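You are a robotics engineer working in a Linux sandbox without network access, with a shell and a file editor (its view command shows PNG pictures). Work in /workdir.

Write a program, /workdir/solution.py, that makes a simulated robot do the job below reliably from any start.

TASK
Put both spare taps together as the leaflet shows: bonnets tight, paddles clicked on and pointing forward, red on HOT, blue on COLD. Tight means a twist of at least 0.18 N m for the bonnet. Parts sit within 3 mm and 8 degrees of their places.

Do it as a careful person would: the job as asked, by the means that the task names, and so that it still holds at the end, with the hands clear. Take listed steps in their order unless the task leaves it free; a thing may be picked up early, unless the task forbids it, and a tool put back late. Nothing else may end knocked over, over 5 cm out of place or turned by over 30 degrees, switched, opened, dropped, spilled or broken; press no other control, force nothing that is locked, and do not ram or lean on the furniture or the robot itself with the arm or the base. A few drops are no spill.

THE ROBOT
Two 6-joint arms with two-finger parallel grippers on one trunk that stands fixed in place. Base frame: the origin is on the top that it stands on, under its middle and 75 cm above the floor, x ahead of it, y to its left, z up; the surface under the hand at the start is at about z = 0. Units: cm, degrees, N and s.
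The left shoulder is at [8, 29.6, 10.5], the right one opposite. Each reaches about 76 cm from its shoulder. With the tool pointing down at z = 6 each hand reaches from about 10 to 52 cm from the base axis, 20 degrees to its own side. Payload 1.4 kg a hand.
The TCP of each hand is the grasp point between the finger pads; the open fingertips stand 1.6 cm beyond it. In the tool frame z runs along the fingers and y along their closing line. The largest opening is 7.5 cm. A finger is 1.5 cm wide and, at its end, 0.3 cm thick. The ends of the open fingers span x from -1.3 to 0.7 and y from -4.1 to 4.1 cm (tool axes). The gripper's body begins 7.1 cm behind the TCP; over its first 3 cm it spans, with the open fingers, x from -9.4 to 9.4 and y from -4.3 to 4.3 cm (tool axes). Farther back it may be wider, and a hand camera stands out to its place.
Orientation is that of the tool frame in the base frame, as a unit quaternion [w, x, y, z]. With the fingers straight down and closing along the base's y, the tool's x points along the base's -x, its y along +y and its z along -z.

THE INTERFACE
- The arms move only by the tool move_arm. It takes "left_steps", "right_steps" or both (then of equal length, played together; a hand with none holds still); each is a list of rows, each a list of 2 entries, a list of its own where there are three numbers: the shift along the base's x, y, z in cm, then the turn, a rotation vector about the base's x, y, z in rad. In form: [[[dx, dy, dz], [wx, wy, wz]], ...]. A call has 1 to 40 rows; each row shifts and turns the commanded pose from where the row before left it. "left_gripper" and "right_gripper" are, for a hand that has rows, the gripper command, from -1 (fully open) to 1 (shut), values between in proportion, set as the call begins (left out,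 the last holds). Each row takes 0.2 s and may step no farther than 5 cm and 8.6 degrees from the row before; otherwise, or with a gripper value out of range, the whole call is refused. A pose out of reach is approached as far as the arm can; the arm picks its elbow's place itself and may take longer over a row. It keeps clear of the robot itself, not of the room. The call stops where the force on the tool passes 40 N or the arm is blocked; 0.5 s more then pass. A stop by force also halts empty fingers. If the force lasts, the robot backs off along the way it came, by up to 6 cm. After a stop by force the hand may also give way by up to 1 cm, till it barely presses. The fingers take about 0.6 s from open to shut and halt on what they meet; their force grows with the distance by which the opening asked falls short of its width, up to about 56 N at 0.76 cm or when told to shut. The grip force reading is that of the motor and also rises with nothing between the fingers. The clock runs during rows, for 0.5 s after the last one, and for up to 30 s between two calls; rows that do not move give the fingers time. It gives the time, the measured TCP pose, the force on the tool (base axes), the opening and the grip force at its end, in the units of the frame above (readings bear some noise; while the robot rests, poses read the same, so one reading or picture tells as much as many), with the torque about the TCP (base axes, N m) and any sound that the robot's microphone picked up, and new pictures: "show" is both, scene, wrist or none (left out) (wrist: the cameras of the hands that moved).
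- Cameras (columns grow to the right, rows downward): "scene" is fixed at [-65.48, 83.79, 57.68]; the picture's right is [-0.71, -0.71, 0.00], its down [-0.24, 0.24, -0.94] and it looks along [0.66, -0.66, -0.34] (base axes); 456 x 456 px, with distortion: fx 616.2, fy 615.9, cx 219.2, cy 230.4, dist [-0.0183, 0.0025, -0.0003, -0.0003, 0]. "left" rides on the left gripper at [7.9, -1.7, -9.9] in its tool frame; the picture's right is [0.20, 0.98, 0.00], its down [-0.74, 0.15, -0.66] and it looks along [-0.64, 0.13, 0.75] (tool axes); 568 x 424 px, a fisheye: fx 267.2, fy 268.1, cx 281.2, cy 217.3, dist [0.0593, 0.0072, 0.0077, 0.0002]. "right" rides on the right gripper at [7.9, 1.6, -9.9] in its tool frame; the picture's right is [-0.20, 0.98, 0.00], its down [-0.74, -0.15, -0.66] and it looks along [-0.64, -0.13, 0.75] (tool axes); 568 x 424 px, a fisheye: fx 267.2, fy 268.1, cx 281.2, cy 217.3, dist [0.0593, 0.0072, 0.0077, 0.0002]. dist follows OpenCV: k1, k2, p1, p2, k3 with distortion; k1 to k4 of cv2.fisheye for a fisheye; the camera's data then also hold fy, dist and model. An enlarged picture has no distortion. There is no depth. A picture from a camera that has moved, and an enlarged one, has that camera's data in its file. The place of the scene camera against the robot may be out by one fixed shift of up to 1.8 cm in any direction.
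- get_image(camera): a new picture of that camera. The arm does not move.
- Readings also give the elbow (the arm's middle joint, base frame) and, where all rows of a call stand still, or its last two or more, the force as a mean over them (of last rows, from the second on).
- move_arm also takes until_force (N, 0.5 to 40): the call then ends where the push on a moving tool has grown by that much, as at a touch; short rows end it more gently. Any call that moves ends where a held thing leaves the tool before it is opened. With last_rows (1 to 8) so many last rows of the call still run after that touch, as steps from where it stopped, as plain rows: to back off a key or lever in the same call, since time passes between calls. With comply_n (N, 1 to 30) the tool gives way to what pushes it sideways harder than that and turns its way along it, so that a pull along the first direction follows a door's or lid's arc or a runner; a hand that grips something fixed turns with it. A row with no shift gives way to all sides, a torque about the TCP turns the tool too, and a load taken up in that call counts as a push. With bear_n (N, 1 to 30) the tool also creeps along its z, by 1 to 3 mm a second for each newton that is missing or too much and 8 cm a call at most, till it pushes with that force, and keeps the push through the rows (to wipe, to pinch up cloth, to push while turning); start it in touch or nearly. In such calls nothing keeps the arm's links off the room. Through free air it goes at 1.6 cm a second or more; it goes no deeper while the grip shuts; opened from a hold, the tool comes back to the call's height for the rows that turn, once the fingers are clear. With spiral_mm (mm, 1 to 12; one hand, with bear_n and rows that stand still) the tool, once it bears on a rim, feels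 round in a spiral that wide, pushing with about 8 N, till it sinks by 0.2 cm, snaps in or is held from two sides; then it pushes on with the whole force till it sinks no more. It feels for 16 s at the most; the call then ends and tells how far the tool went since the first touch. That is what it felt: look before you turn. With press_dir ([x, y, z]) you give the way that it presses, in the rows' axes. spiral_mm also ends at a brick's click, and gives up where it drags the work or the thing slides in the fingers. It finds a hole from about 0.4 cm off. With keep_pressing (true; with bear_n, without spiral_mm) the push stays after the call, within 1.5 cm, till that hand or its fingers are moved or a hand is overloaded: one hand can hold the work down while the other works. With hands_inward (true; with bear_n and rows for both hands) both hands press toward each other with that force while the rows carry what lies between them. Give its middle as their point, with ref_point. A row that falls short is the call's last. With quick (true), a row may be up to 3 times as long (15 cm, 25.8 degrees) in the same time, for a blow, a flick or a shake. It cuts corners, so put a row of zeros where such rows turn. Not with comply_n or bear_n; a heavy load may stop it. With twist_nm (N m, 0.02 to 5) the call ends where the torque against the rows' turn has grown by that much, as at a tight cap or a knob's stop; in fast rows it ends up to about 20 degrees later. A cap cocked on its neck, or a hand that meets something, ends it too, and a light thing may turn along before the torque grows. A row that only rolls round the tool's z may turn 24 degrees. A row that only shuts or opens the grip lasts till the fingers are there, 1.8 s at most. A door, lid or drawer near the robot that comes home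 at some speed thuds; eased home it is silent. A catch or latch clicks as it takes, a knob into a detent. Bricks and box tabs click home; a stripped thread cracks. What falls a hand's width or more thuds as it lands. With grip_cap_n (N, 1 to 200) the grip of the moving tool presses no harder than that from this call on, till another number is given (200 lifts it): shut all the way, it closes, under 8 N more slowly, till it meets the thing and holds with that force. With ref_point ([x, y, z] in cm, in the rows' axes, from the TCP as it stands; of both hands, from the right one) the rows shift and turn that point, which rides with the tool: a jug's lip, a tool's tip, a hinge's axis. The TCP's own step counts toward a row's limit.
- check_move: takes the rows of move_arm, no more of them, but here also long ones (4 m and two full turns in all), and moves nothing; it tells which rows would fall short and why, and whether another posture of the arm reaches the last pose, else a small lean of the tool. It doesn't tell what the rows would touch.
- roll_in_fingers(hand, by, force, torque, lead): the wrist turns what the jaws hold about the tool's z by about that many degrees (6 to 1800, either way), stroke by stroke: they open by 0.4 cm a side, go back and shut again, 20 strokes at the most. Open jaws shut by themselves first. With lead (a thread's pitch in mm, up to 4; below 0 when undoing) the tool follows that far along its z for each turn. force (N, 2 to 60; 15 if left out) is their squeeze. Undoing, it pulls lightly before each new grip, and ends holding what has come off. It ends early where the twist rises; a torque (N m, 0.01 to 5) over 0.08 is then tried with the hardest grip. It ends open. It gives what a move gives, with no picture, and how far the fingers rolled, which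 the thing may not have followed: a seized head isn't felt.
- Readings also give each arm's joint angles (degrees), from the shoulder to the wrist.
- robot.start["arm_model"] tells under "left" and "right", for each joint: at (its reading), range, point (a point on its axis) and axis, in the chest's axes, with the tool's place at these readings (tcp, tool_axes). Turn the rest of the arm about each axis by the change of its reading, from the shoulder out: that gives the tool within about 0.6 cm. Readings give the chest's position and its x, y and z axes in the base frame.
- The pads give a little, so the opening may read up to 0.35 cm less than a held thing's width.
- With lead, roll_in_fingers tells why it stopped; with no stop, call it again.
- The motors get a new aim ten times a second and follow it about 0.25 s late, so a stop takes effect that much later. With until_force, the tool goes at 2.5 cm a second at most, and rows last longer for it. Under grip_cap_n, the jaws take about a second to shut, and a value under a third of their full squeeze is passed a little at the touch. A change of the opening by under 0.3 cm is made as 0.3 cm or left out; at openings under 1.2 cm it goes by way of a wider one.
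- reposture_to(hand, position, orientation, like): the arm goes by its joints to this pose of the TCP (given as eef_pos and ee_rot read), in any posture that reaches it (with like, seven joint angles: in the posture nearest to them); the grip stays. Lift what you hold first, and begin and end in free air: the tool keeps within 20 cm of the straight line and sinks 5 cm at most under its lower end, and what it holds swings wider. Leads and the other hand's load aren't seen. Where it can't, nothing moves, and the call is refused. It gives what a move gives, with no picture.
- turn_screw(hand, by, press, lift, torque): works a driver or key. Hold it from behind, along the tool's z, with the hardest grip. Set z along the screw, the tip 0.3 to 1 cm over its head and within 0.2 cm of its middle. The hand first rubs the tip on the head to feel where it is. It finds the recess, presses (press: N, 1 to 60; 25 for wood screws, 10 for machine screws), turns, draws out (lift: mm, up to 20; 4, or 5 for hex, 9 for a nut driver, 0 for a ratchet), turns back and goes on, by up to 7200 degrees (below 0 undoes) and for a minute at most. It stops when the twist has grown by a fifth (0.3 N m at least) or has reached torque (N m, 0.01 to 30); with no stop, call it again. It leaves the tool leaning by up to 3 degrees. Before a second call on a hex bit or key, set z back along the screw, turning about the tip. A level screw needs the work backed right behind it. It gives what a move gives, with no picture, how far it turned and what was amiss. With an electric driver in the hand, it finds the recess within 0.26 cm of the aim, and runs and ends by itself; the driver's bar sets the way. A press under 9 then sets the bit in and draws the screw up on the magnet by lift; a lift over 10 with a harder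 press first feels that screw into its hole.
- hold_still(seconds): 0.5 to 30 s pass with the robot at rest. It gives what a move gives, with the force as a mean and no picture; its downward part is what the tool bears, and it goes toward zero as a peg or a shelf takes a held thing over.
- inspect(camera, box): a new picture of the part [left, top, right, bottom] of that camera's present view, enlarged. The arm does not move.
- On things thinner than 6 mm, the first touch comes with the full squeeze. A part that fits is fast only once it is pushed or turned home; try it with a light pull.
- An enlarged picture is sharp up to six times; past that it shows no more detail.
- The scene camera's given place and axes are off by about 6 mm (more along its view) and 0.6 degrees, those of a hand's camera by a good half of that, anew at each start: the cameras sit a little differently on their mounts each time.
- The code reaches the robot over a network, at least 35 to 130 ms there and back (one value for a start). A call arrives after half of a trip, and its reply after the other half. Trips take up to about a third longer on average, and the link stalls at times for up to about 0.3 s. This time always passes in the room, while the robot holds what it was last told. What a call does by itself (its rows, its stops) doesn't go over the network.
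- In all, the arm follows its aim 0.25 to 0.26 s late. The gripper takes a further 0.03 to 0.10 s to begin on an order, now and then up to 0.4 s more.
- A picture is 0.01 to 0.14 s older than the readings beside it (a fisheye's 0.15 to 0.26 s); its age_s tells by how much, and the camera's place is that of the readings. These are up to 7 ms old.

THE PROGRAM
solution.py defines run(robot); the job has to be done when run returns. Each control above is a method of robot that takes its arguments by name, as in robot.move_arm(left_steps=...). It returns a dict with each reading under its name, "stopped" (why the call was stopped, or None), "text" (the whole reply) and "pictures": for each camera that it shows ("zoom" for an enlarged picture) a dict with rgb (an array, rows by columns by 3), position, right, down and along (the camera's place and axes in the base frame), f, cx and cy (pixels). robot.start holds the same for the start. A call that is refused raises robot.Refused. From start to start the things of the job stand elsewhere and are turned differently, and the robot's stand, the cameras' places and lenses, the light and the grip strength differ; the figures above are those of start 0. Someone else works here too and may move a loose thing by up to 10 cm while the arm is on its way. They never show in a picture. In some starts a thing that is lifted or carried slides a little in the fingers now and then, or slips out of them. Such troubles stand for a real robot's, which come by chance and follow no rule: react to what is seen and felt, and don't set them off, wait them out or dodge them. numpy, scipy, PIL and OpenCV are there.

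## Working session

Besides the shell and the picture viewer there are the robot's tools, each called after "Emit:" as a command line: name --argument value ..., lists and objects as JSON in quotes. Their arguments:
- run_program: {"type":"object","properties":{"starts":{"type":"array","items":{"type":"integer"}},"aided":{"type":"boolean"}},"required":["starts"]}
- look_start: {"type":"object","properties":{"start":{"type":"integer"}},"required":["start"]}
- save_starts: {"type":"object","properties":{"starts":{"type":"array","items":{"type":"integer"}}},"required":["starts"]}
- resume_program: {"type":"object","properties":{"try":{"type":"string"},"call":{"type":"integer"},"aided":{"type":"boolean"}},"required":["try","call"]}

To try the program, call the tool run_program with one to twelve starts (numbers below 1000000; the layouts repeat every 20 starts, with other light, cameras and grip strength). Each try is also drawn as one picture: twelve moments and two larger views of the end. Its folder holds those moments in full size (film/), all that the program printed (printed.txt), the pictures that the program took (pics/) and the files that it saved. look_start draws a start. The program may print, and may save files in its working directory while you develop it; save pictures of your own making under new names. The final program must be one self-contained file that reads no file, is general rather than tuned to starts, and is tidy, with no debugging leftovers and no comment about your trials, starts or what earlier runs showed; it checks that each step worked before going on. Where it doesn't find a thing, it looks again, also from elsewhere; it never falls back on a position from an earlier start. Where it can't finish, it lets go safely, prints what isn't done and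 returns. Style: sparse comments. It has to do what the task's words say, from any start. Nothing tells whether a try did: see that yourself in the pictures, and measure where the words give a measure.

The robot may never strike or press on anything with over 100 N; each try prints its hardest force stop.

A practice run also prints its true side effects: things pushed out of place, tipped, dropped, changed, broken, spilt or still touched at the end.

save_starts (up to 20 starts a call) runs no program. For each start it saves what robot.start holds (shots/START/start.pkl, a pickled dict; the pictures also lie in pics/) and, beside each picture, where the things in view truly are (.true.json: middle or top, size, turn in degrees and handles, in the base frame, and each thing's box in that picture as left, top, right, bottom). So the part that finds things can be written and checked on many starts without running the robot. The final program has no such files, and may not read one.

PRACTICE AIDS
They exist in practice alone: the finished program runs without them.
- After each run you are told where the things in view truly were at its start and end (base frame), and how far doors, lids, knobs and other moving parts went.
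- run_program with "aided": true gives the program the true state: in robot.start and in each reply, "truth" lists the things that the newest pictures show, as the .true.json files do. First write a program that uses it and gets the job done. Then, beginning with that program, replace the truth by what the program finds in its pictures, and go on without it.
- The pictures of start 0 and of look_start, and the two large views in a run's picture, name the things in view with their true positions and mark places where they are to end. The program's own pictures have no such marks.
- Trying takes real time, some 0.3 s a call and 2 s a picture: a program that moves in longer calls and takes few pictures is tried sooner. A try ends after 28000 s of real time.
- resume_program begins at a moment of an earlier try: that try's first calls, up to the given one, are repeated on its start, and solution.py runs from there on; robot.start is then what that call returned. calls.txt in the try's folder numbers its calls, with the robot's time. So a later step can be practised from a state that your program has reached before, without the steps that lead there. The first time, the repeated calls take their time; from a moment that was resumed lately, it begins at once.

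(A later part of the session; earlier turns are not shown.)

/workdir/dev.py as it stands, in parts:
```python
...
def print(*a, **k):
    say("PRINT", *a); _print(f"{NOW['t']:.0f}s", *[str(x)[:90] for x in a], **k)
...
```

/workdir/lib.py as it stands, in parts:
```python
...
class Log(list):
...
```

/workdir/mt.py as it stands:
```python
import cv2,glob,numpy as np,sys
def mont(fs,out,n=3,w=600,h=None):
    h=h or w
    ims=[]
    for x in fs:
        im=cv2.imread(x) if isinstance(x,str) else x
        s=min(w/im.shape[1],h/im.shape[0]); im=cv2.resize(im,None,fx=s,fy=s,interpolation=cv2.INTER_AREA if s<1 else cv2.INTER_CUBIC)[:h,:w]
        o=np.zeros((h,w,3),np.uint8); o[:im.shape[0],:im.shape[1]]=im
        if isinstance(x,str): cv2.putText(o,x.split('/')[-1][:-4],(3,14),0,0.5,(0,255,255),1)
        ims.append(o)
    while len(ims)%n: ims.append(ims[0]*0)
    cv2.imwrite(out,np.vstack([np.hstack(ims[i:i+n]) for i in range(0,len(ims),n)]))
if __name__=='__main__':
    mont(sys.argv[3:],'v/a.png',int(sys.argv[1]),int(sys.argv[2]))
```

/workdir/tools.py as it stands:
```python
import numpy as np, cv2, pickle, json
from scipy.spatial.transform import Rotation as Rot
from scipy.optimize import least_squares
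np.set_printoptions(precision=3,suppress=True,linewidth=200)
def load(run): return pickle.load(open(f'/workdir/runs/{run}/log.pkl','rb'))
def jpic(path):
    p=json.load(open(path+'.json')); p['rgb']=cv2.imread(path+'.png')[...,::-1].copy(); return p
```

```bash
cd /workdir && cat dev.py build.py lib.py ov.py crop.py calls.py; ls; ls runs exp
```

```text
# ---------------------------------------------------------------- DEV
import pickle, time, traceback
np.set_printoptions(precision=2, suppress=True, linewidth=200)
LOG = []
TRACE = open("trace.txt", "w")
NOW = {"t": 0.0, "calls": 0, "job": None}
def say(*a):
    TRACE.write(f"[{len(LOG) - 1} c{NOW['calls']} {NOW['t']:.0f}s] " + " ".join(f"{x:.2f}" if isinstance(x, float) else str(x) for x in a) + "\n"); TRACE.flush()
_print = print
def print(*a, **k):
    say("PRINT", *a); _print(f"{NOW['t']:.0f}s", *[str(x)[:90] for x in a], **k)
def _pack(reply):
    r = dict(reply); pics = {}
    for k, p in (r.get("pictures") or {}).items():
        p = dict(p); p["png"] = cv2.imencode(".png", np.ascontiguousarray(p.pop("rgb")), [cv2.IMWRITE_PNG_COMPRESSION, 1])[1]; pics[k] = p
    r["pictures"] = pics
    return r
_call = Link.call
def _logged(self, name, **k):
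    if not LOG: LOG.append(("start", {}, _pack(self.robot.start)))
    NOW["calls"] += 1
    try:
        r = _call(self, name, **k)
    except Trouble as e:
        LOG.append(("refused", k, {"why": str(e), "pictures": {}})); say("REFUSED", e); raise
    LOG.append((name, k, _pack(r)))
    NOW["t"] = self.last["time_s"]
    if r.get("stopped") or r.get("heard"): say("  stop/heard:", str(r.get("stopped"))[:70], r.get("heard"))
    return r
Link.call = _logged
def note(tag, **k):
    LOG.append(("note", dict(k, tag=tag), {"pictures": {}}))
_view = Arm.view
def _noted(self, picture, T=None):
    v = _view(self, picture, T)
    if picture is not self.lens:
        v.index = len(LOG) - 1
        LOG[-1][2]["view"] = dict(arm=self.name, T=v.T.copy(), tool=self.pose, x=self.x.copy(), opening=self.opening, q=self.joints, read=self.read_pose, t=self.link.last['time_s'], held=self.held and (self.held.kind.name, self.held.T.copy()), state=NOW["job"] and _state(NOW["job"], False), drawn=[])
    return v
Arm.view = _noted
def _draw(view, name, T):
    LOG[view.index][2]["view"]["drawn"].append((name, T.copy()))
_see = Calibration.see_board
def _seen(self, arm, view, shape, blocks=(), guess=None):
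    before = view.T.copy(); ok = _see(self, arm, view, shape, blocks, guess)
    e = gap(before @ inv(arm.mount()), arm.pose); ag = view.agreement(shape, self.board, blocks)
    LOG[view.index][2]["view"].update(T=view.T.copy(), tool=arm.pose, x=arm.x.copy(), board=self.board, ok=ok, moved=e, support=ag.mean(), n=len(ag))
    say("  board", view.index, arm.name, ok, float(ag.mean()), len(ag), "moved mm/deg", e[:3] * 10, e[3:] / DEG)
    return ok
Calibration.see_board = _seen
def _pack_thing(t): return t and (t.kind.name, t.T.copy(), t.score, t.evidence, t.trust, t.misses)
def _unpack_thing(p):
    if not p: return None
    t = Thing(KINDS[p[0]], p[1], p[2], p[3]); t.trust, t.misses = p[4:]; return t
def _state(job, full=True):
    s = dict(place=job.calibration.place.copy(), things=[_pack_thing(t) for t in job.scene.things], fitted={n: [k.name for k in l] for n, l in job.scene.fitted.items()}, hob=job.scene.holder_on_board.copy())
    if full:
        s.update(x=[a.x for a in job.arms], held=[_pack_thing(a.held) for a in job.arms], shut=[a.shut for a in job.arms], P=job.calibration.P, tight=job.tight, calls=NOW["calls"],
                 last={k: v for k, v in job.link.last.items() if k != "pictures"}, start=NOW["start"], sweeps=job.sweeps)
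    return s
def _restore(job, s):
    job.calibration.place = s["place"]; job.scene.things = [_unpack_thing(t) for t in s["things"]]; job.scene.holder_on_board = s["hob"]
    job.scene.fitted = {n: [KINDS[k] for k in l] for n, l in s["fitted"].items()}
    if "x" in s:
        job.calibration.P = s["P"]; job.tight = s["tight"]; job.sweeps = s["sweeps"]; job.link.last.update(s["last"]); NOW["calls"] = s["calls"]
        for a, x, h, sh in zip(job.arms, s["x"], s["held"], s["shut"]): a.x, a.held, a.shut = x, _unpack_thing(h), sh; job.sightings[a] = 5
def _lean(T): return round(float(angle(T[:3, 2], UP) / DEG))
def _desc(t): return t and f"{t.kind.name} {t.middle} lean {_lean(t.T)} yaw {heading(t.T[:3, 0] if abs(t.T[2, 2]) > .5 else t.T[:3, 2]) / DEG:.0f} sc {t.score:.2f}"
def _wrap(owner, name, before=None, after=None):
    f = owner[name] if isinstance(owner, dict) else getattr(owner, name)
    def g(*a, **k):
        if before: before(*a, **k)
        r = f(*a, **k)
        if after: after(r, *a, **k)
        return r
    if isinstance(owner, dict): owner[name] = g
    else: setattr(owner, name, g)
_G = globals()
def _ck(job, action, *a):
    NOW["job"] = job; pickle.dump(_state(job), open(f"ck{NOW['calls']}.pkl", "wb")); say("==== insist", action.__name__, [getattr(x, "name", x) for x in a if not isinstance(x, np.ndarray)])
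_wrap(Job, "insist", _ck)
_wrap(Job, "survey", None, lambda r, job, *a, **k: [say("  map", _desc(t), "trust", round(t.trust)) for t in job.scene.things])
def _step(s): return f"{s.arm.name} cost {s.cost:.1f} G {s.G[:3, 3]} yaw {yaw_of(s.G) / DEG:.0f} pitch {pitch_of(s.G) / DEG:.0f} {s.tap or ''}"
_wrap(Job, "choose", None, lambda r, *a, **k: say(" choose", _step(r), _desc(r.source)))
_wrap(Job, "insert", lambda job, step: say(" insert", _step(step)))
_wrap(Job, "put_down", lambda job, step: say(" put_down", _step(step)))
_wrap(Job, "recover", lambda job: say(" recover"))
_wrap(Job, "search", lambda job, kind, *a: say(" search", kind.name))
def _after_relocate(r, view, scene, thing, reach):
    say("  relocate", view.index, _desc(r), r and (r.middle - thing.middle) * 10); _draw(view, thing.kind.name, (r or thing).T)
_wrap(_G, "relocate", None, _after_relocate)
def _after_sight(r, view, scene):
    for t in r: _draw(view, t.kind.name, t.T)
    say("  sight", view.index, "; ".join(f"{t.kind.name} {t.score:.2f}" for t in r))
_wrap(_G, "sight", None, _after_sight)
def _before_held(view, arm, *a, **k): NOW["held"] = arm.held.T.copy()
def _after_held(r, view, arm, *a, **k):
    T = arm.held.T; d = gap(pose(p=apply(NOW["held"], arm.held.kind.middle)) @ pose(NOW["held"][:3, :3]), pose(p=arm.held.middle) @ pose(T[:3, :3]))
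    say("  held", view.index, r, float(arm.held.score), "open", arm.opening, "mid", arm.held.middle, "moved", (arm.held.middle - apply(NOW["held"], arm.held.kind.middle)) * 10, rotvec(T[:3, :3] @ NOW["held"][:3, :3].T) / DEG); _draw(view, arm.held.kind.name, arm.pose @ T)
_wrap(_G, "find_held", _before_held, _after_held)
def _after_tap(r, view, scene, name, tap, *a):
    arm = next(a for a in NOW["job"].arms if a.name == LOG[view.index][2]["view"]["arm"])
    say("  tap", view.index, name, "moved", (r - tap)[:3, 3] * 10, "part", arm.held and (inv(r) @ arm.pose @ arm.held.T)[:3, 3] * 10, "lean", arm.held and (arm.pose @ arm.held.T)[:2, 2] / DEG); _draw(view, "tap", r)
_wrap(_G, "find_tap", None, _after_tap)
def _after_bonnet(r, view, scene, name, tap):
    say("  bonnet", view.index, name, "moved", (r[0] - tap)[:3, 3] * 10, "height", float(r[1])); _draw(view, "tap", r[0]); _draw(view, "bonnet", shifted(r[0], r[1] * UP))
_wrap(_G, "find_bonnet", None, _after_bonnet)
def _after_on(r, view, scene, kind, name, tap):
    say("  on_tap", view.index, r and (r.T[:3, 3], round(r.score, 2), "yaw", round(heading(-r.T[:3, 0]) / DEG, 1)))
    if r: _draw(view, kind.name, tap @ r.T)
_wrap(_G, "find_on_tap", None, _after_on)
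_wrap(Arm, "lower", None, lambda r, arm, *a, **k: say("  lower left", float(r), "z", float(arm.pose[2, 3]), "F", arm.reading("contact_force")))
_wrap(Arm, "close", None, lambda r, arm, *a, **k: say("  close", arm.opening, arm.reading("finger_force"), "F", arm.reading("contact_force")))
def resume(robot, path):
    s = pickle.load(open(path, "rb")); NOW["start"] = s["start"]
    class R: start = s["start"]
    job = Job(R); job.link.robot = robot; _restore(job, s); NOW["job"] = job
    LOG.append(("start", {}, _pack(s["start"])))
    job.calibrate = lambda: None; first = job.survey
    def survey(*a, **k): job.survey = first
    if s["things"] or any(s["fitted"].values()): job.survey = survey
    return job
def dev_run(body, robot):
    t0 = time.time(); c0 = time.process_time(); NOW["start"] = robot.start
    try:
        body(robot)
    except Exception:
        say(traceback.format_exc()); _print(traceback.format_exc()[-600:])
    finally:
        print("real", round(time.time() - t0), "cpu", round(time.process_time() - c0), "calls", NOW["calls"])
        pickle.dump(LOG, open("log.pkl", "wb"))
import sys,glob
s=''.join(open(f).read() for f in sorted(glob.glob('/workdir/src/[a-z]_*.py')))
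if len(sys.argv)>1:
    s+=open('/workdir/dev.py').read()
    if sys.argv[1]!='dev': s+='\n'+open(sys.argv[1]).read()
    s+='\n_run = run\ndef run(robot): dev_run(_run, robot)\n'
compile(s,'solution.py','exec'); open('/workdir/solution.py','w').write(s); print(s.count('\n'),'lines')
from tools import *
import glob
for f in sorted(glob.glob('/workdir/src/[a-z]_*.py')): exec(compile(open(f).read(),f,'exec'))
from mt import mont
def overlay(v,items,k=1,gam=.7):
    im=(255*(v.rgb[...,::-1]/255.)**gam).astype(np.uint8)
    im=cv2.resize(im,None,fx=k,fy=k,interpolation=cv2.INTER_CUBIC) if k!=1 else im.copy()
    for it in items:
        shape,T=it[:2]; _,uv,n=v.outline(shape,T,*it[2:])
        for p in uv: cv2.circle(im,tuple(np.round(((p+.5)*k-.5)*16).astype(int)),12,(0,255,255),-1,cv2.LINE_AA,4)
    return im
class FakeRobot:
    def __init__(s,start): s.start=start
class Log(list):
    def __init__(s,run):
        d=glob.glob(f'/workdir/runs/{run}*')[0] if not run.startswith('/') else run
        s.dir=d; super().__init__(pickle.load(open(d+'/log.pkl','rb')))
    def pic(s,i,key=None):
        ps=s[i][2]['pictures']; p=dict(ps[key] if key else list(ps.values())[0])
        if 'rgb' not in p: p['rgb']=cv2.imdecode(p['png'],1)
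        return p
    def view(s,i):
        m=s[i][2]['view']; v=View(s.pic(i),m['T'].copy(),placed(m['tool'],hand_solids(m['opening']))); v.tool=m['tool']; v.meta=m; v.index=i; return v
    def views(s): return [i for i,e in enumerate(s) if 'view' in e[2]]
    def notes(s,tag=None): return [(i,e[1]) for i,e in enumerate(s) if e[0]=='note' and (tag is None or e[1]['tag']==tag)]
    def start(s):
        r=dict(s[0][2]); r['pictures']={k:s.pic(0,k) for k in r['pictures']}; return r
def bgr(v,gam=.7): return (255*(v.rgb[...,::-1]/255.)**gam).astype(np.uint8)
def tag(im,t):
    im=np.ascontiguousarray(im); cv2.putText(im,str(t),(4,20),0,.7,(0,255,255),2); return im
def truths(L,upto=None):
    out={}
    for e in L[:upto]:
        t=e[2].get('truth') or []
        if isinstance(t,dict): t=sum((v['things'] if isinstance(v,dict) else v for v in t.values()),[])
        for th in t:
            l=out.setdefault(th['name'],[])
            if not any(norm(np.array(o['centre'])-th['centre'])<1 for o in l): l.append(th)
    return out
class Replay:
    class Refused(Exception): pass
    def __init__(s,L): s.L=L; s.i=0; s.start=L.start()
    def __getattr__(s,name):
        def call(**k):
            s.i+=1
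            while s.L[s.i][0] in ('note',): s.i+=1
            assert s.L[s.i][0]==name,(s.i,name,s.L[s.i][0])
            r=dict(s.L[s.i][2]); r['pictures']={key:s.L.pic(s.i,key) for key in r['pictures']}; return r
        return call
class _Cal:
    def __init__(s,p): s.place=p
    board=Calibration.board
def scene_of(st):
    sc=Scene(_Cal(st['place'])); sc.holder_on_board=st['hob']; sc.fitted={n:[KINDS[k] for k in l] for n,l in st['fitted'].items()}
    for p in st['things']:
        t=Thing(KINDS[p[0]],p[1],p[2],p[3]); t.trust,t.misses=p[4:]; sc.things.append(t)
    return sc
from lib import *
import sys
# ov.py RUN NCOL WIDTH idx...   (idx with suffix r = raw)
L=Log(sys.argv[1]); ims=[]
for a in sys.argv[4:]:
    i=int(a.rstrip('r')); v=L.view(i)
    items=[] if a.endswith('r') else [(TAP if n=='tap' else KINDS[n].shape,T) for n,T in v.meta['drawn']]
    ims.append(tag(overlay(v,items),i))
mont(ims,'v/a.png',int(sys.argv[2]),int(sys.argv[3]))
from lib import *
import sys
# crop.py RUN NCOL WIDTH R idx... : crop round first drawn non-tap item, radius R cm
L=Log(sys.argv[1]); ims=[]; R=float(sys.argv[4])
for a in sys.argv[5:]:
    i=int(a.rstrip('r')); v=L.view(i); d=[(n,T) for n,T in v.meta['drawn'] if n!='tap'] or [(v.meta['held'][0],v.tool@v.meta['held'][1])]
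    n,T=d[0]; c=apply(T,KINDS[n].middle); u=v.project(c); h=int(R*v.scale(c)); k=max(1,round(int(sys.argv[3])/(2*h)+.4))
    im=overlay(v,[] if a.endswith('r') else [(KINDS[n].shape,T)],k,.6); im=np.pad(im,((h*k,h*k),(h*k,h*k),(0,0)))
    x,y=(u*k).astype(int); ims.append(tag(cv2.resize(im[y:y+2*h*k,x:x+2*h*k],(int(sys.argv[3]),)*2,interpolation=cv2.INTER_AREA),i))
mont(ims,'v/a.png',int(sys.argv[2]),int(sys.argv[3]))
from lib import *
import sys
np.set_printoptions(precision=2,suppress=True,linewidth=200)
L=Log(sys.argv[1])
for i in range(int(sys.argv[2]),int(sys.argv[3])+1):
    n,k,r=L[i]
    if n!='move_arm': print(i,n); continue
    h='left' if 'left_steps' in k else 'right'; rows=np.array(k[h+'_steps'])
    print(i,h[0],'t',r['time_s'],'n',len(rows),'d',rows[:,0].sum(0),'w',rows[:,1].sum(0)/DEG,{a.split('_')[-1] if 'gripper' in a else a:round(b,2) for a,b in k.items() if 'steps' not in a},'->',r[h+'_eef_pos'],'F',r[h+'_contact_force'],'M',r[h+'_wrist_torque'],'o',r[h+'_opening'],r[h+'_finger_force'],(r['stopped'] or '')[11:int(sys.argv[4]) if len(sys.argv)>4 else 20],r.get('heard') or '')
base0.py
build.py
calls.py
crop.py
dev.py
exp
fake.py
lay.py
lib.py
mf.py
mt.py
old
ov.py
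pics
runs
sh.py
shots
shz.py
solution.py
src
start0
survey.py
sv.pkl
svl.py
t10.py
t11.py
t12.py
t13.py
t14.py
t15.py
t16.py
t17.py
t18.py
t19.py
t20.py
t21.py
t22.py
t23.py
t24.py
t25.py
t3.py
t4.py
t5.py
t6.py
t7.py
t8.py
t9.py
tools.py
v
exp:
common.py
cur.py
e1_.py
e2_.py
e3_.py
e4_.py
e5_.py
e6_.py
e7_.py
e8_.py
f1.py

runs:
002_start1
003_start15
004_start0
005_start0
005_start1
006_start4
007_start4
008_start1
008_start4
009_start24
010_start24
011_start24
012_start24
013_start24
014_start24
015_start24
016_start20
016_start23
016_start32
016_start34
016_start38
016_start39
017_start103
017_start117
018_start117
```

View /workdir/v/a.png

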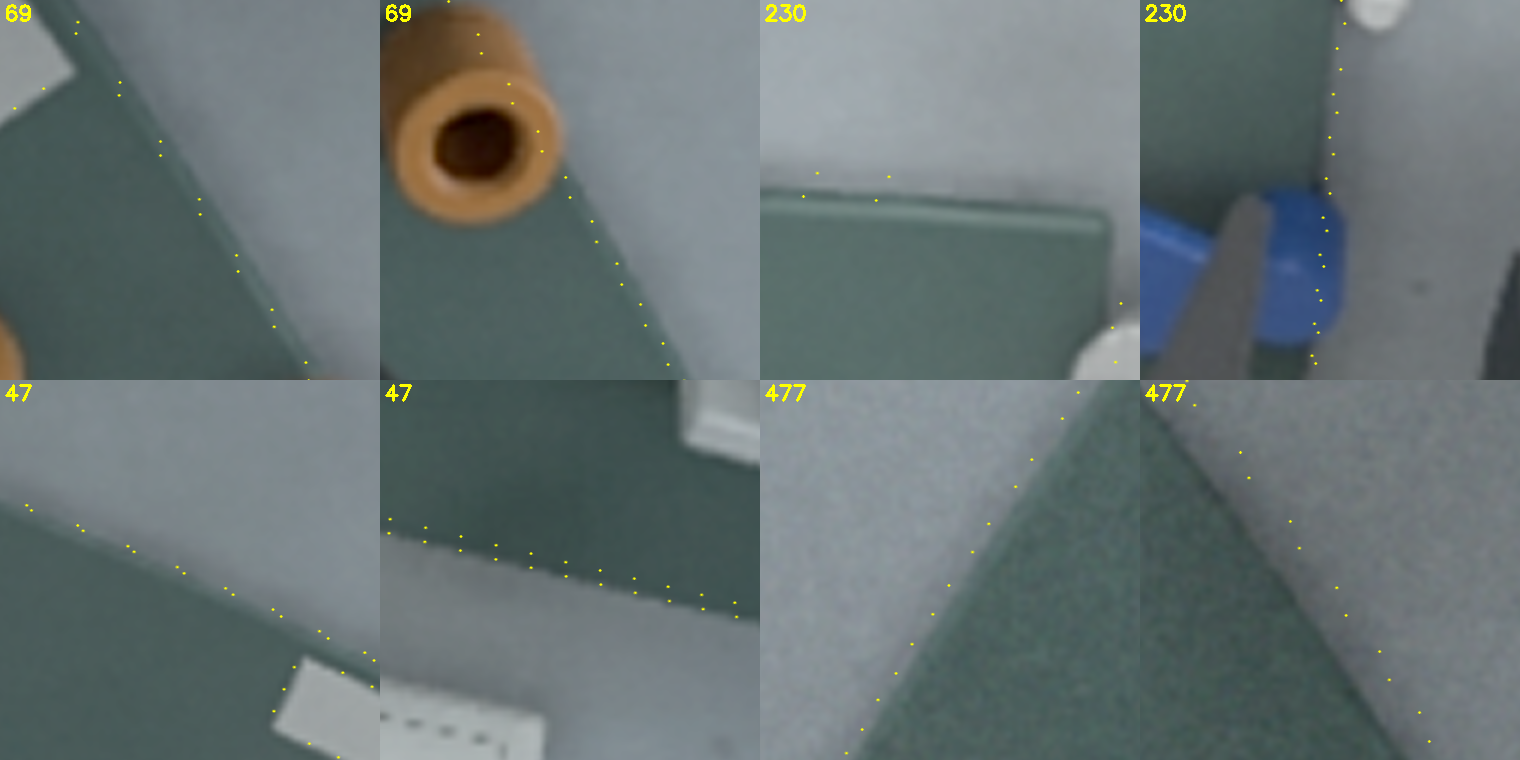

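```bash
cd /workdir && cat t25.py t23.py t20.py; ls -lt t2*.py
```

```text
from lib import *
import sys
np.set_printoptions(precision=2,suppress=True,linewidth=200)
res={k:[] for k in ('eef','cam','fk','cmd','avg')}; rows=[]
for run in sys.argv[1:]:
    L=Log(run); lk=Link(FakeRobot(L.start())); arms={h:Arm(lk,h) for h in SIDE}
    M={}
    for h in SIDE:
        Ms=[]
        for i in L.views():
            m=L[i][2]['view']; p=list(L[i][2]['pictures'].values())[0]
            if m['arm']==h: Ms.append(gap(arms[h].drawn_mount,inv(m['read'])@pose(turn(rotvec(np.array([p['right'],p['down'],p['along']]).T)),p['position'])))
        M[h]=nudged(arms[h].drawn_mount,np.median(Ms,0)); print(h,'cam-eef sd',np.std(Ms,0)[:3]*10,np.std(Ms,0)[3:]/DEG)
    prev=None; cmd={h:np.zeros(3) for h in SIDE}; 
    for i,(n,k,r) in enumerate(L):
        if n=='move_arm':
            for h in SIDE:
                if h+'_steps' in k: cmd[h]=cmd[h]+np.array(k[h+'_steps'])[:,0].sum(0)
        m=r.get('view')
        if not m or 'tap' not in dict(m['drawn']) or not m['held']: continue
        a=arms[m['arm']]; p=list(r['pictures'].values())[0]; tap=dict(m['drawn'])['tap']
        # rim point in the tool's frame, brought to the height 7.12 along the sight line
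        eye=m['T'][:3,3]; P=apply(tap,7*UP); P=eye+(P-eye)*(7-eye[2])/(P[2]-eye[2]); inhand=apply(inv(m['tool']),P)
        C=pose(turn(rotvec(np.array([p['right'],p['down'],p['along']]).T)),p['position'])@inv(M[m['arm']])
        def on(T):
            T=a.true_pose(m['q'],T,m['x']); e=apply(T,a.mount(m['x'])[:3,3]); Q=apply(T,inhand); return (e+(Q-e)*(7-e[2])/(Q[2]-e[2]))[:2]
        now=dict(i=i,eef=on(m['read']),cam=on(C),fk=on(a.chain(m['q'])[0]),x=m['x'],z=m['tool'][2,3]); now['avg']=(now['eef']+now['cam'])/2
        if prev and np.allclose(prev['x'],now['x']) and abs(prev['z']-now['z'])<.4:
            for key in ('eef','cam','fk','avg'): res[key].append(now[key]-prev[key])
        prev=now
for k,v in res.items():
    if v: print(k,len(v),np.sqrt(np.mean(np.square(v),0))*10)
from lib import *
import sys
np.set_printoptions(precision=1,suppress=True,linewidth=200)
L=Log(sys.argv[1])
for i in L.views():
    m=L[i][2]['view']
    if 'ok' not in m or not m['state'] or i<int(sys.argv[2]): continue
    if m['tool'][2,3]>13.9 and not m['held']: continue
    v=L.view(i); sc=scene_of(m['state']); lm=sc.landmarks(); blocks=placed(m['tool']@m['held'][1],KINDS[m['held'][0]].shape.solids) if m['held'] else []
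    T,info=fit([v],lm,sc.board,carried(inv(sc.board)@m['tool'],[.5,.5,.5,.03,.03,.03]),(5,3,2,2),blocks)
    tool=sc.board@inv(T)@m['tool']; e=gap(m['tool'],tool)
    A=inv(m['tool'])@T; J=np.array([gap(T,m['tool']@nudged(np.eye(4),d*1e-4)@A) for d in np.eye(6)]).T/1e-4
    sd=np.sqrt(np.diag(np.linalg.inv(J.T@info@J+1e-3*np.eye(6))))
    print(i,m['arm'][0],'z %.0f yaw %.0f pitch %.0f'%(m['tool'][2,3],yaw_of(m['tool'])/DEG,pitch_of(m['tool'])/DEG),'sup %.2f -> %.2f'%(m['support'],v.support(lm,T,blocks)),m['n'],'resid',e[:3]*10,e[3:]/DEG,'sd',sd[:3]*10,sd[3:]/DEG)
from lib import *
from scipy.optimize import minimize
np.set_printoptions(precision=3,suppress=True,linewidth=200)
class Sq(Shape):
    def __init__(s,sc): s.s=np.array(sc); s.solids=CUP.solids
    def edges(s,eye):
        e=CUP.edges(eye/s.s); return np.c_[e[:,:3]*s.s,unit(e[:,3:6]*s.s),e[:,6]]
ims=[]
for run,pairs in (('017_start103',((55,58),(73,76),(101,105),(331,334))),('017_start117',((58,61),(85,88),(103,106)))):
    L=Log(run)
    for i0,i in pairs:
        v=L.view(i); T0=L.view(i0).meta['drawn'][0][1]; tool=v.tool
        H=inv(tool)@T0; H=pose(turn([0,np.pi,0]),(H[0,3],0,H[2,3])); best=None
        for sy in np.arange(.74,1.01,.03):
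          for sx in (1,1.03,1.06,1.09):
            sh=Sq((sx,sy,1))
            for dx in (-.1,0,.1):
                T=fit([v],sh,shifted(tool@H,dx*tool[:3,0]),[.15,.03,.06,.01,.015,1e-3],(8,6,4,3,3))[0]
                s=v.support(sh,T,(),1.5)
                if best is None or s>best[0]: best=(s,sx,sy,T,sh)
        s,sx,sy,T,sh=best
        print(run,i,'open',v.meta['opening'],'sup %.2f sx %.2f sy %.2f'%(s,sx,sy),'moved',((inv(tool)@T)[:3,3]-H[:3,3])*10,'lean',(inv(tool)@T)[:2,2]/DEG)
        ims.append(tag(overlay(v,[(sh,T)],gam=.5),i))
mont(ims,'v/a.png',4,390)
-rw-r--r-- 1 agent agent 1973 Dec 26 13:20 t25.py
-rw-r--r-- 1 agent agent  573 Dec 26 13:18 t24.py
-rw-r--r-- 1 agent agent 1001 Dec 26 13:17 t23.py
-rw-r--r-- 1 agent agent  922 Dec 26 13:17 t22.py
-rw-r--r-- 1 agent agent 1221 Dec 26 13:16 t21.py
-rw-r--r-- 1 agent agent 1227 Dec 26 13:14 t20.py
```

```bash
cd /workdir && cat t22.py t21.py; cp -r src old/src_017; python3 - <<'E'
from lib import *
L=Log('017_start117')
t=L[0][2]['truth']
print(type(t))
for k,v in (t.items() if isinstance(t,dict) else enumerate(t)): print(k,str(v)[:260])
E
```

```text
from lib import *
import sys
np.set_printoptions(precision=1,suppress=True,linewidth=200)
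L=Log(sys.argv[1]); hy=truths(L)['tap holder'][0]['centre']
for i in L.views():
    m=L[i][2]['view']
    if not m['drawn'] or not m['state']: continue
    p=m['state']['place']; B=pose(p=(hy[0],hy[1],0))@inv(pose(turn(p[2]*UP),(p[0],p[1],0)))
    if L[i][1]['box'][2]-L[i][1]['box'][0]>150: continue
    for k,T in m['drawn']:
        if k!=sys.argv[2]: continue
        t=L[i][2].get('truth') or []
        mid=apply(B@T,KINDS[k].middle)
        c=min((x for x in t if x['name']==k),key=lambda x:norm(np.array(x['centre'])-mid),default=None)
        if c is None: continue
        R=tool_turn(yaw_of(m['tool']))
        print(i,m['arm'],'held' if m['held'] else '    ','tool z %.1f yaw %.0f pitch %.0f'%(m['tool'][2,3],yaw_of(m['tool'])/DEG,pitch_of(m['tool'])/DEG),'true',c['centre'],c['tilt'],'est-true',(mid-c['centre'])@R*10)
from lib import *
import sys
np.set_printoptions(precision=1,suppress=True,linewidth=200)
L=Log(sys.argv[1])
if len(sys.argv)>2: print(L[int(sys.argv[2])][2]['truth']); sys.exit()
for i in L.views():
    m=L[i][2]['view']; d=dict(m['drawn'])
    if 'tap' in d and m['held']:
        k=m['held'][0]; t=L[i][2].get('truth') or []
        if isinstance(t,dict): t=sum((v['things'] if isinstance(v,dict) else v for v in t.values()),[])
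        T=d.get(k,m['tool']@m['held'][1]); mid=apply(T,KINDS[k].middle); tap=d['tap']
        c=min((x for x in t if x['name']==k),key=lambda x:norm(np.array(x['centre'])-mid),default=None)
        if c is None or mid[2]-KINDS[k].middle[2]>KINDS[k].aim+.5: continue
        hy=[x for x in truths(L)['tap holder']][0]['centre']
        ax=np.array([hy[0]-.215,hy[1]+5*np.sign(tap[1,3]-hy[1]),0])
        true=np.array(c['centre'])-ax; est=mid-tap[:3,3]
        R=tool_turn(yaw_of(m['tool']))
        print(i,k,m['arm'],'est',est*10,'true',true*10,'est-true in tool',(est-true)@R*10,'tilt',c.get('tilt'),'est',round(angle(T[:3,2],UP)/DEG,1),[(x['name'],np.array(x['centre'])-ax,x.get('tilt')) for x in t if x is not c and norm((np.array(x['centre'])-ax)[:2])<1 and x['name']=='valve stem'])
<class 'list'>
0 {'name': 'seal cup', 'centre': [21.0, -0.8, 1.5], 'size': [1.9, 1.9, 2.0], 'yaw': 170.0, 'tilt': 0, 'foot_top_z': [0.5, 2.5]}
1 {'name': 'valve stem', 'centre': [17.7, 21.5, 2.2], 'size': [1.7, 1.7, 4.4], 'yaw': -122.0, 'tilt': 0, 'foot_top_z': [0.0, 4.4]}
2 {'name': 'spring', 'centre': [32.3, 17.8, 1.2], 'size': [1.2, 1.2, 1.4], 'yaw': -116.0, 'tilt': 0, 'foot_top_z': [0.5, 1.9]}
3 {'name': 'seal cup', 'centre': [16.7, 3.5, 1.5], 'size': [1.9, 1.9, 2.0], 'yaw': -22.0, 'tilt': 0, 'foot_top_z': [0.5, 2.5]}
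4 {'name': 'valve stem', 'centre': [21.0, -17.5, 2.7], 'size': [1.7, 1.7, 4.4], 'yaw': -18.0, 'tilt': 0, 'foot_top_z': [0.5, 4.9]}
5 {'name': 'spring', 'centre': [23.5, -22.3, 1.2], 'size': [1.2, 1.2, 1.4], 'yaw': 83.0, 'tilt': 0, 'foot_top_z': [0.5, 1.9]}
6 {'name': 'bonnet', 'centre': [30.0, 7.0, 1.8], 'size': [3.3, 3.3, 2.6], 'yaw': -90.0, 'tilt': 0, 'foot_top_z': [0.5, 3.1]}
7 {'name': 'red paddle', 'centre': [26.8, -31.0, 1.3], 'size': [3.4, 5.9, 1.6], 'yaw': -58.0, 'tilt': 0, 'foot_top_z': [0.5, 2.1]}
8 {'name': 'bonnet', 'centre': [30.1, -21.9, 1.8], 'size': [3.3, 3.3, 2.6], 'yaw': -111.0, 'tilt': 0, 'foot_top_z': [0.5, 3.1]}
9 {'name': 'blue paddle', 'centre': [25.5, 18.6, 1.3], 'size': [3.4, 5.9, 1.6], 'yaw': 12.0, 'tilt': 0, 'foot_top_z': [0.5, 2.1]}
10 {'name': 'red hot water paddle', 'centre': [45.4, 35.1, 20.0], 'handles': [[43.7, 35.1, 19.8]], 'moves': 'turns', 'axis': [-0.04, -1.0, 0.0], 'pivot': [48.4, 34.9, 20.8], 'now': -0.0, 'shut_open': [0.0, 20.0]}
11 {'name': 'leaflet', 'centre': [56.0, -40.0, 13.3], 'size': [42.0, 19.3, 26.5], 'yaw': -92.0, 'tilt': 0, 'foot_top_z': [0.0, 26.5]}
12 {'name': 'blue cold water paddle', 'centre': [45.0, 24.8, 20.0], 'handles': [[43.3, 24.8, 19.8]], 'moves': 'turns', 'axis': [-0.04, -1.0, 0.0], 'pivot': [48.0, 24.7, 20.8], 'now': -0.0, 'shut_open': [0.0, 20.0]}
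13 {'name': 'drip tray grille', 'centre': [48.2, 30.2, 2.8], 'size': [21.7, 6.4, 0.4], 'yaw': -92.0, 'tilt': 0, 'foot_top_z': [2.6, 2.9]}
14 {'name': 'drip tray', 'centre': [48.2, 30.2, 1.9], 'size': [22.7, 7.4, 2.3], 'yaw': -92.0, 'tilt': 0, 'foot_top_z': [0.7, 3.0]}
15 {'name': 'tap holder', 'centre': [28.5, -8.0, 3.8], 'size': [20.0, 10.0, 6.6], 'yaw': -90.0, 'tilt': 0, 'foot_top_z': [0.5, 7.1]}
```

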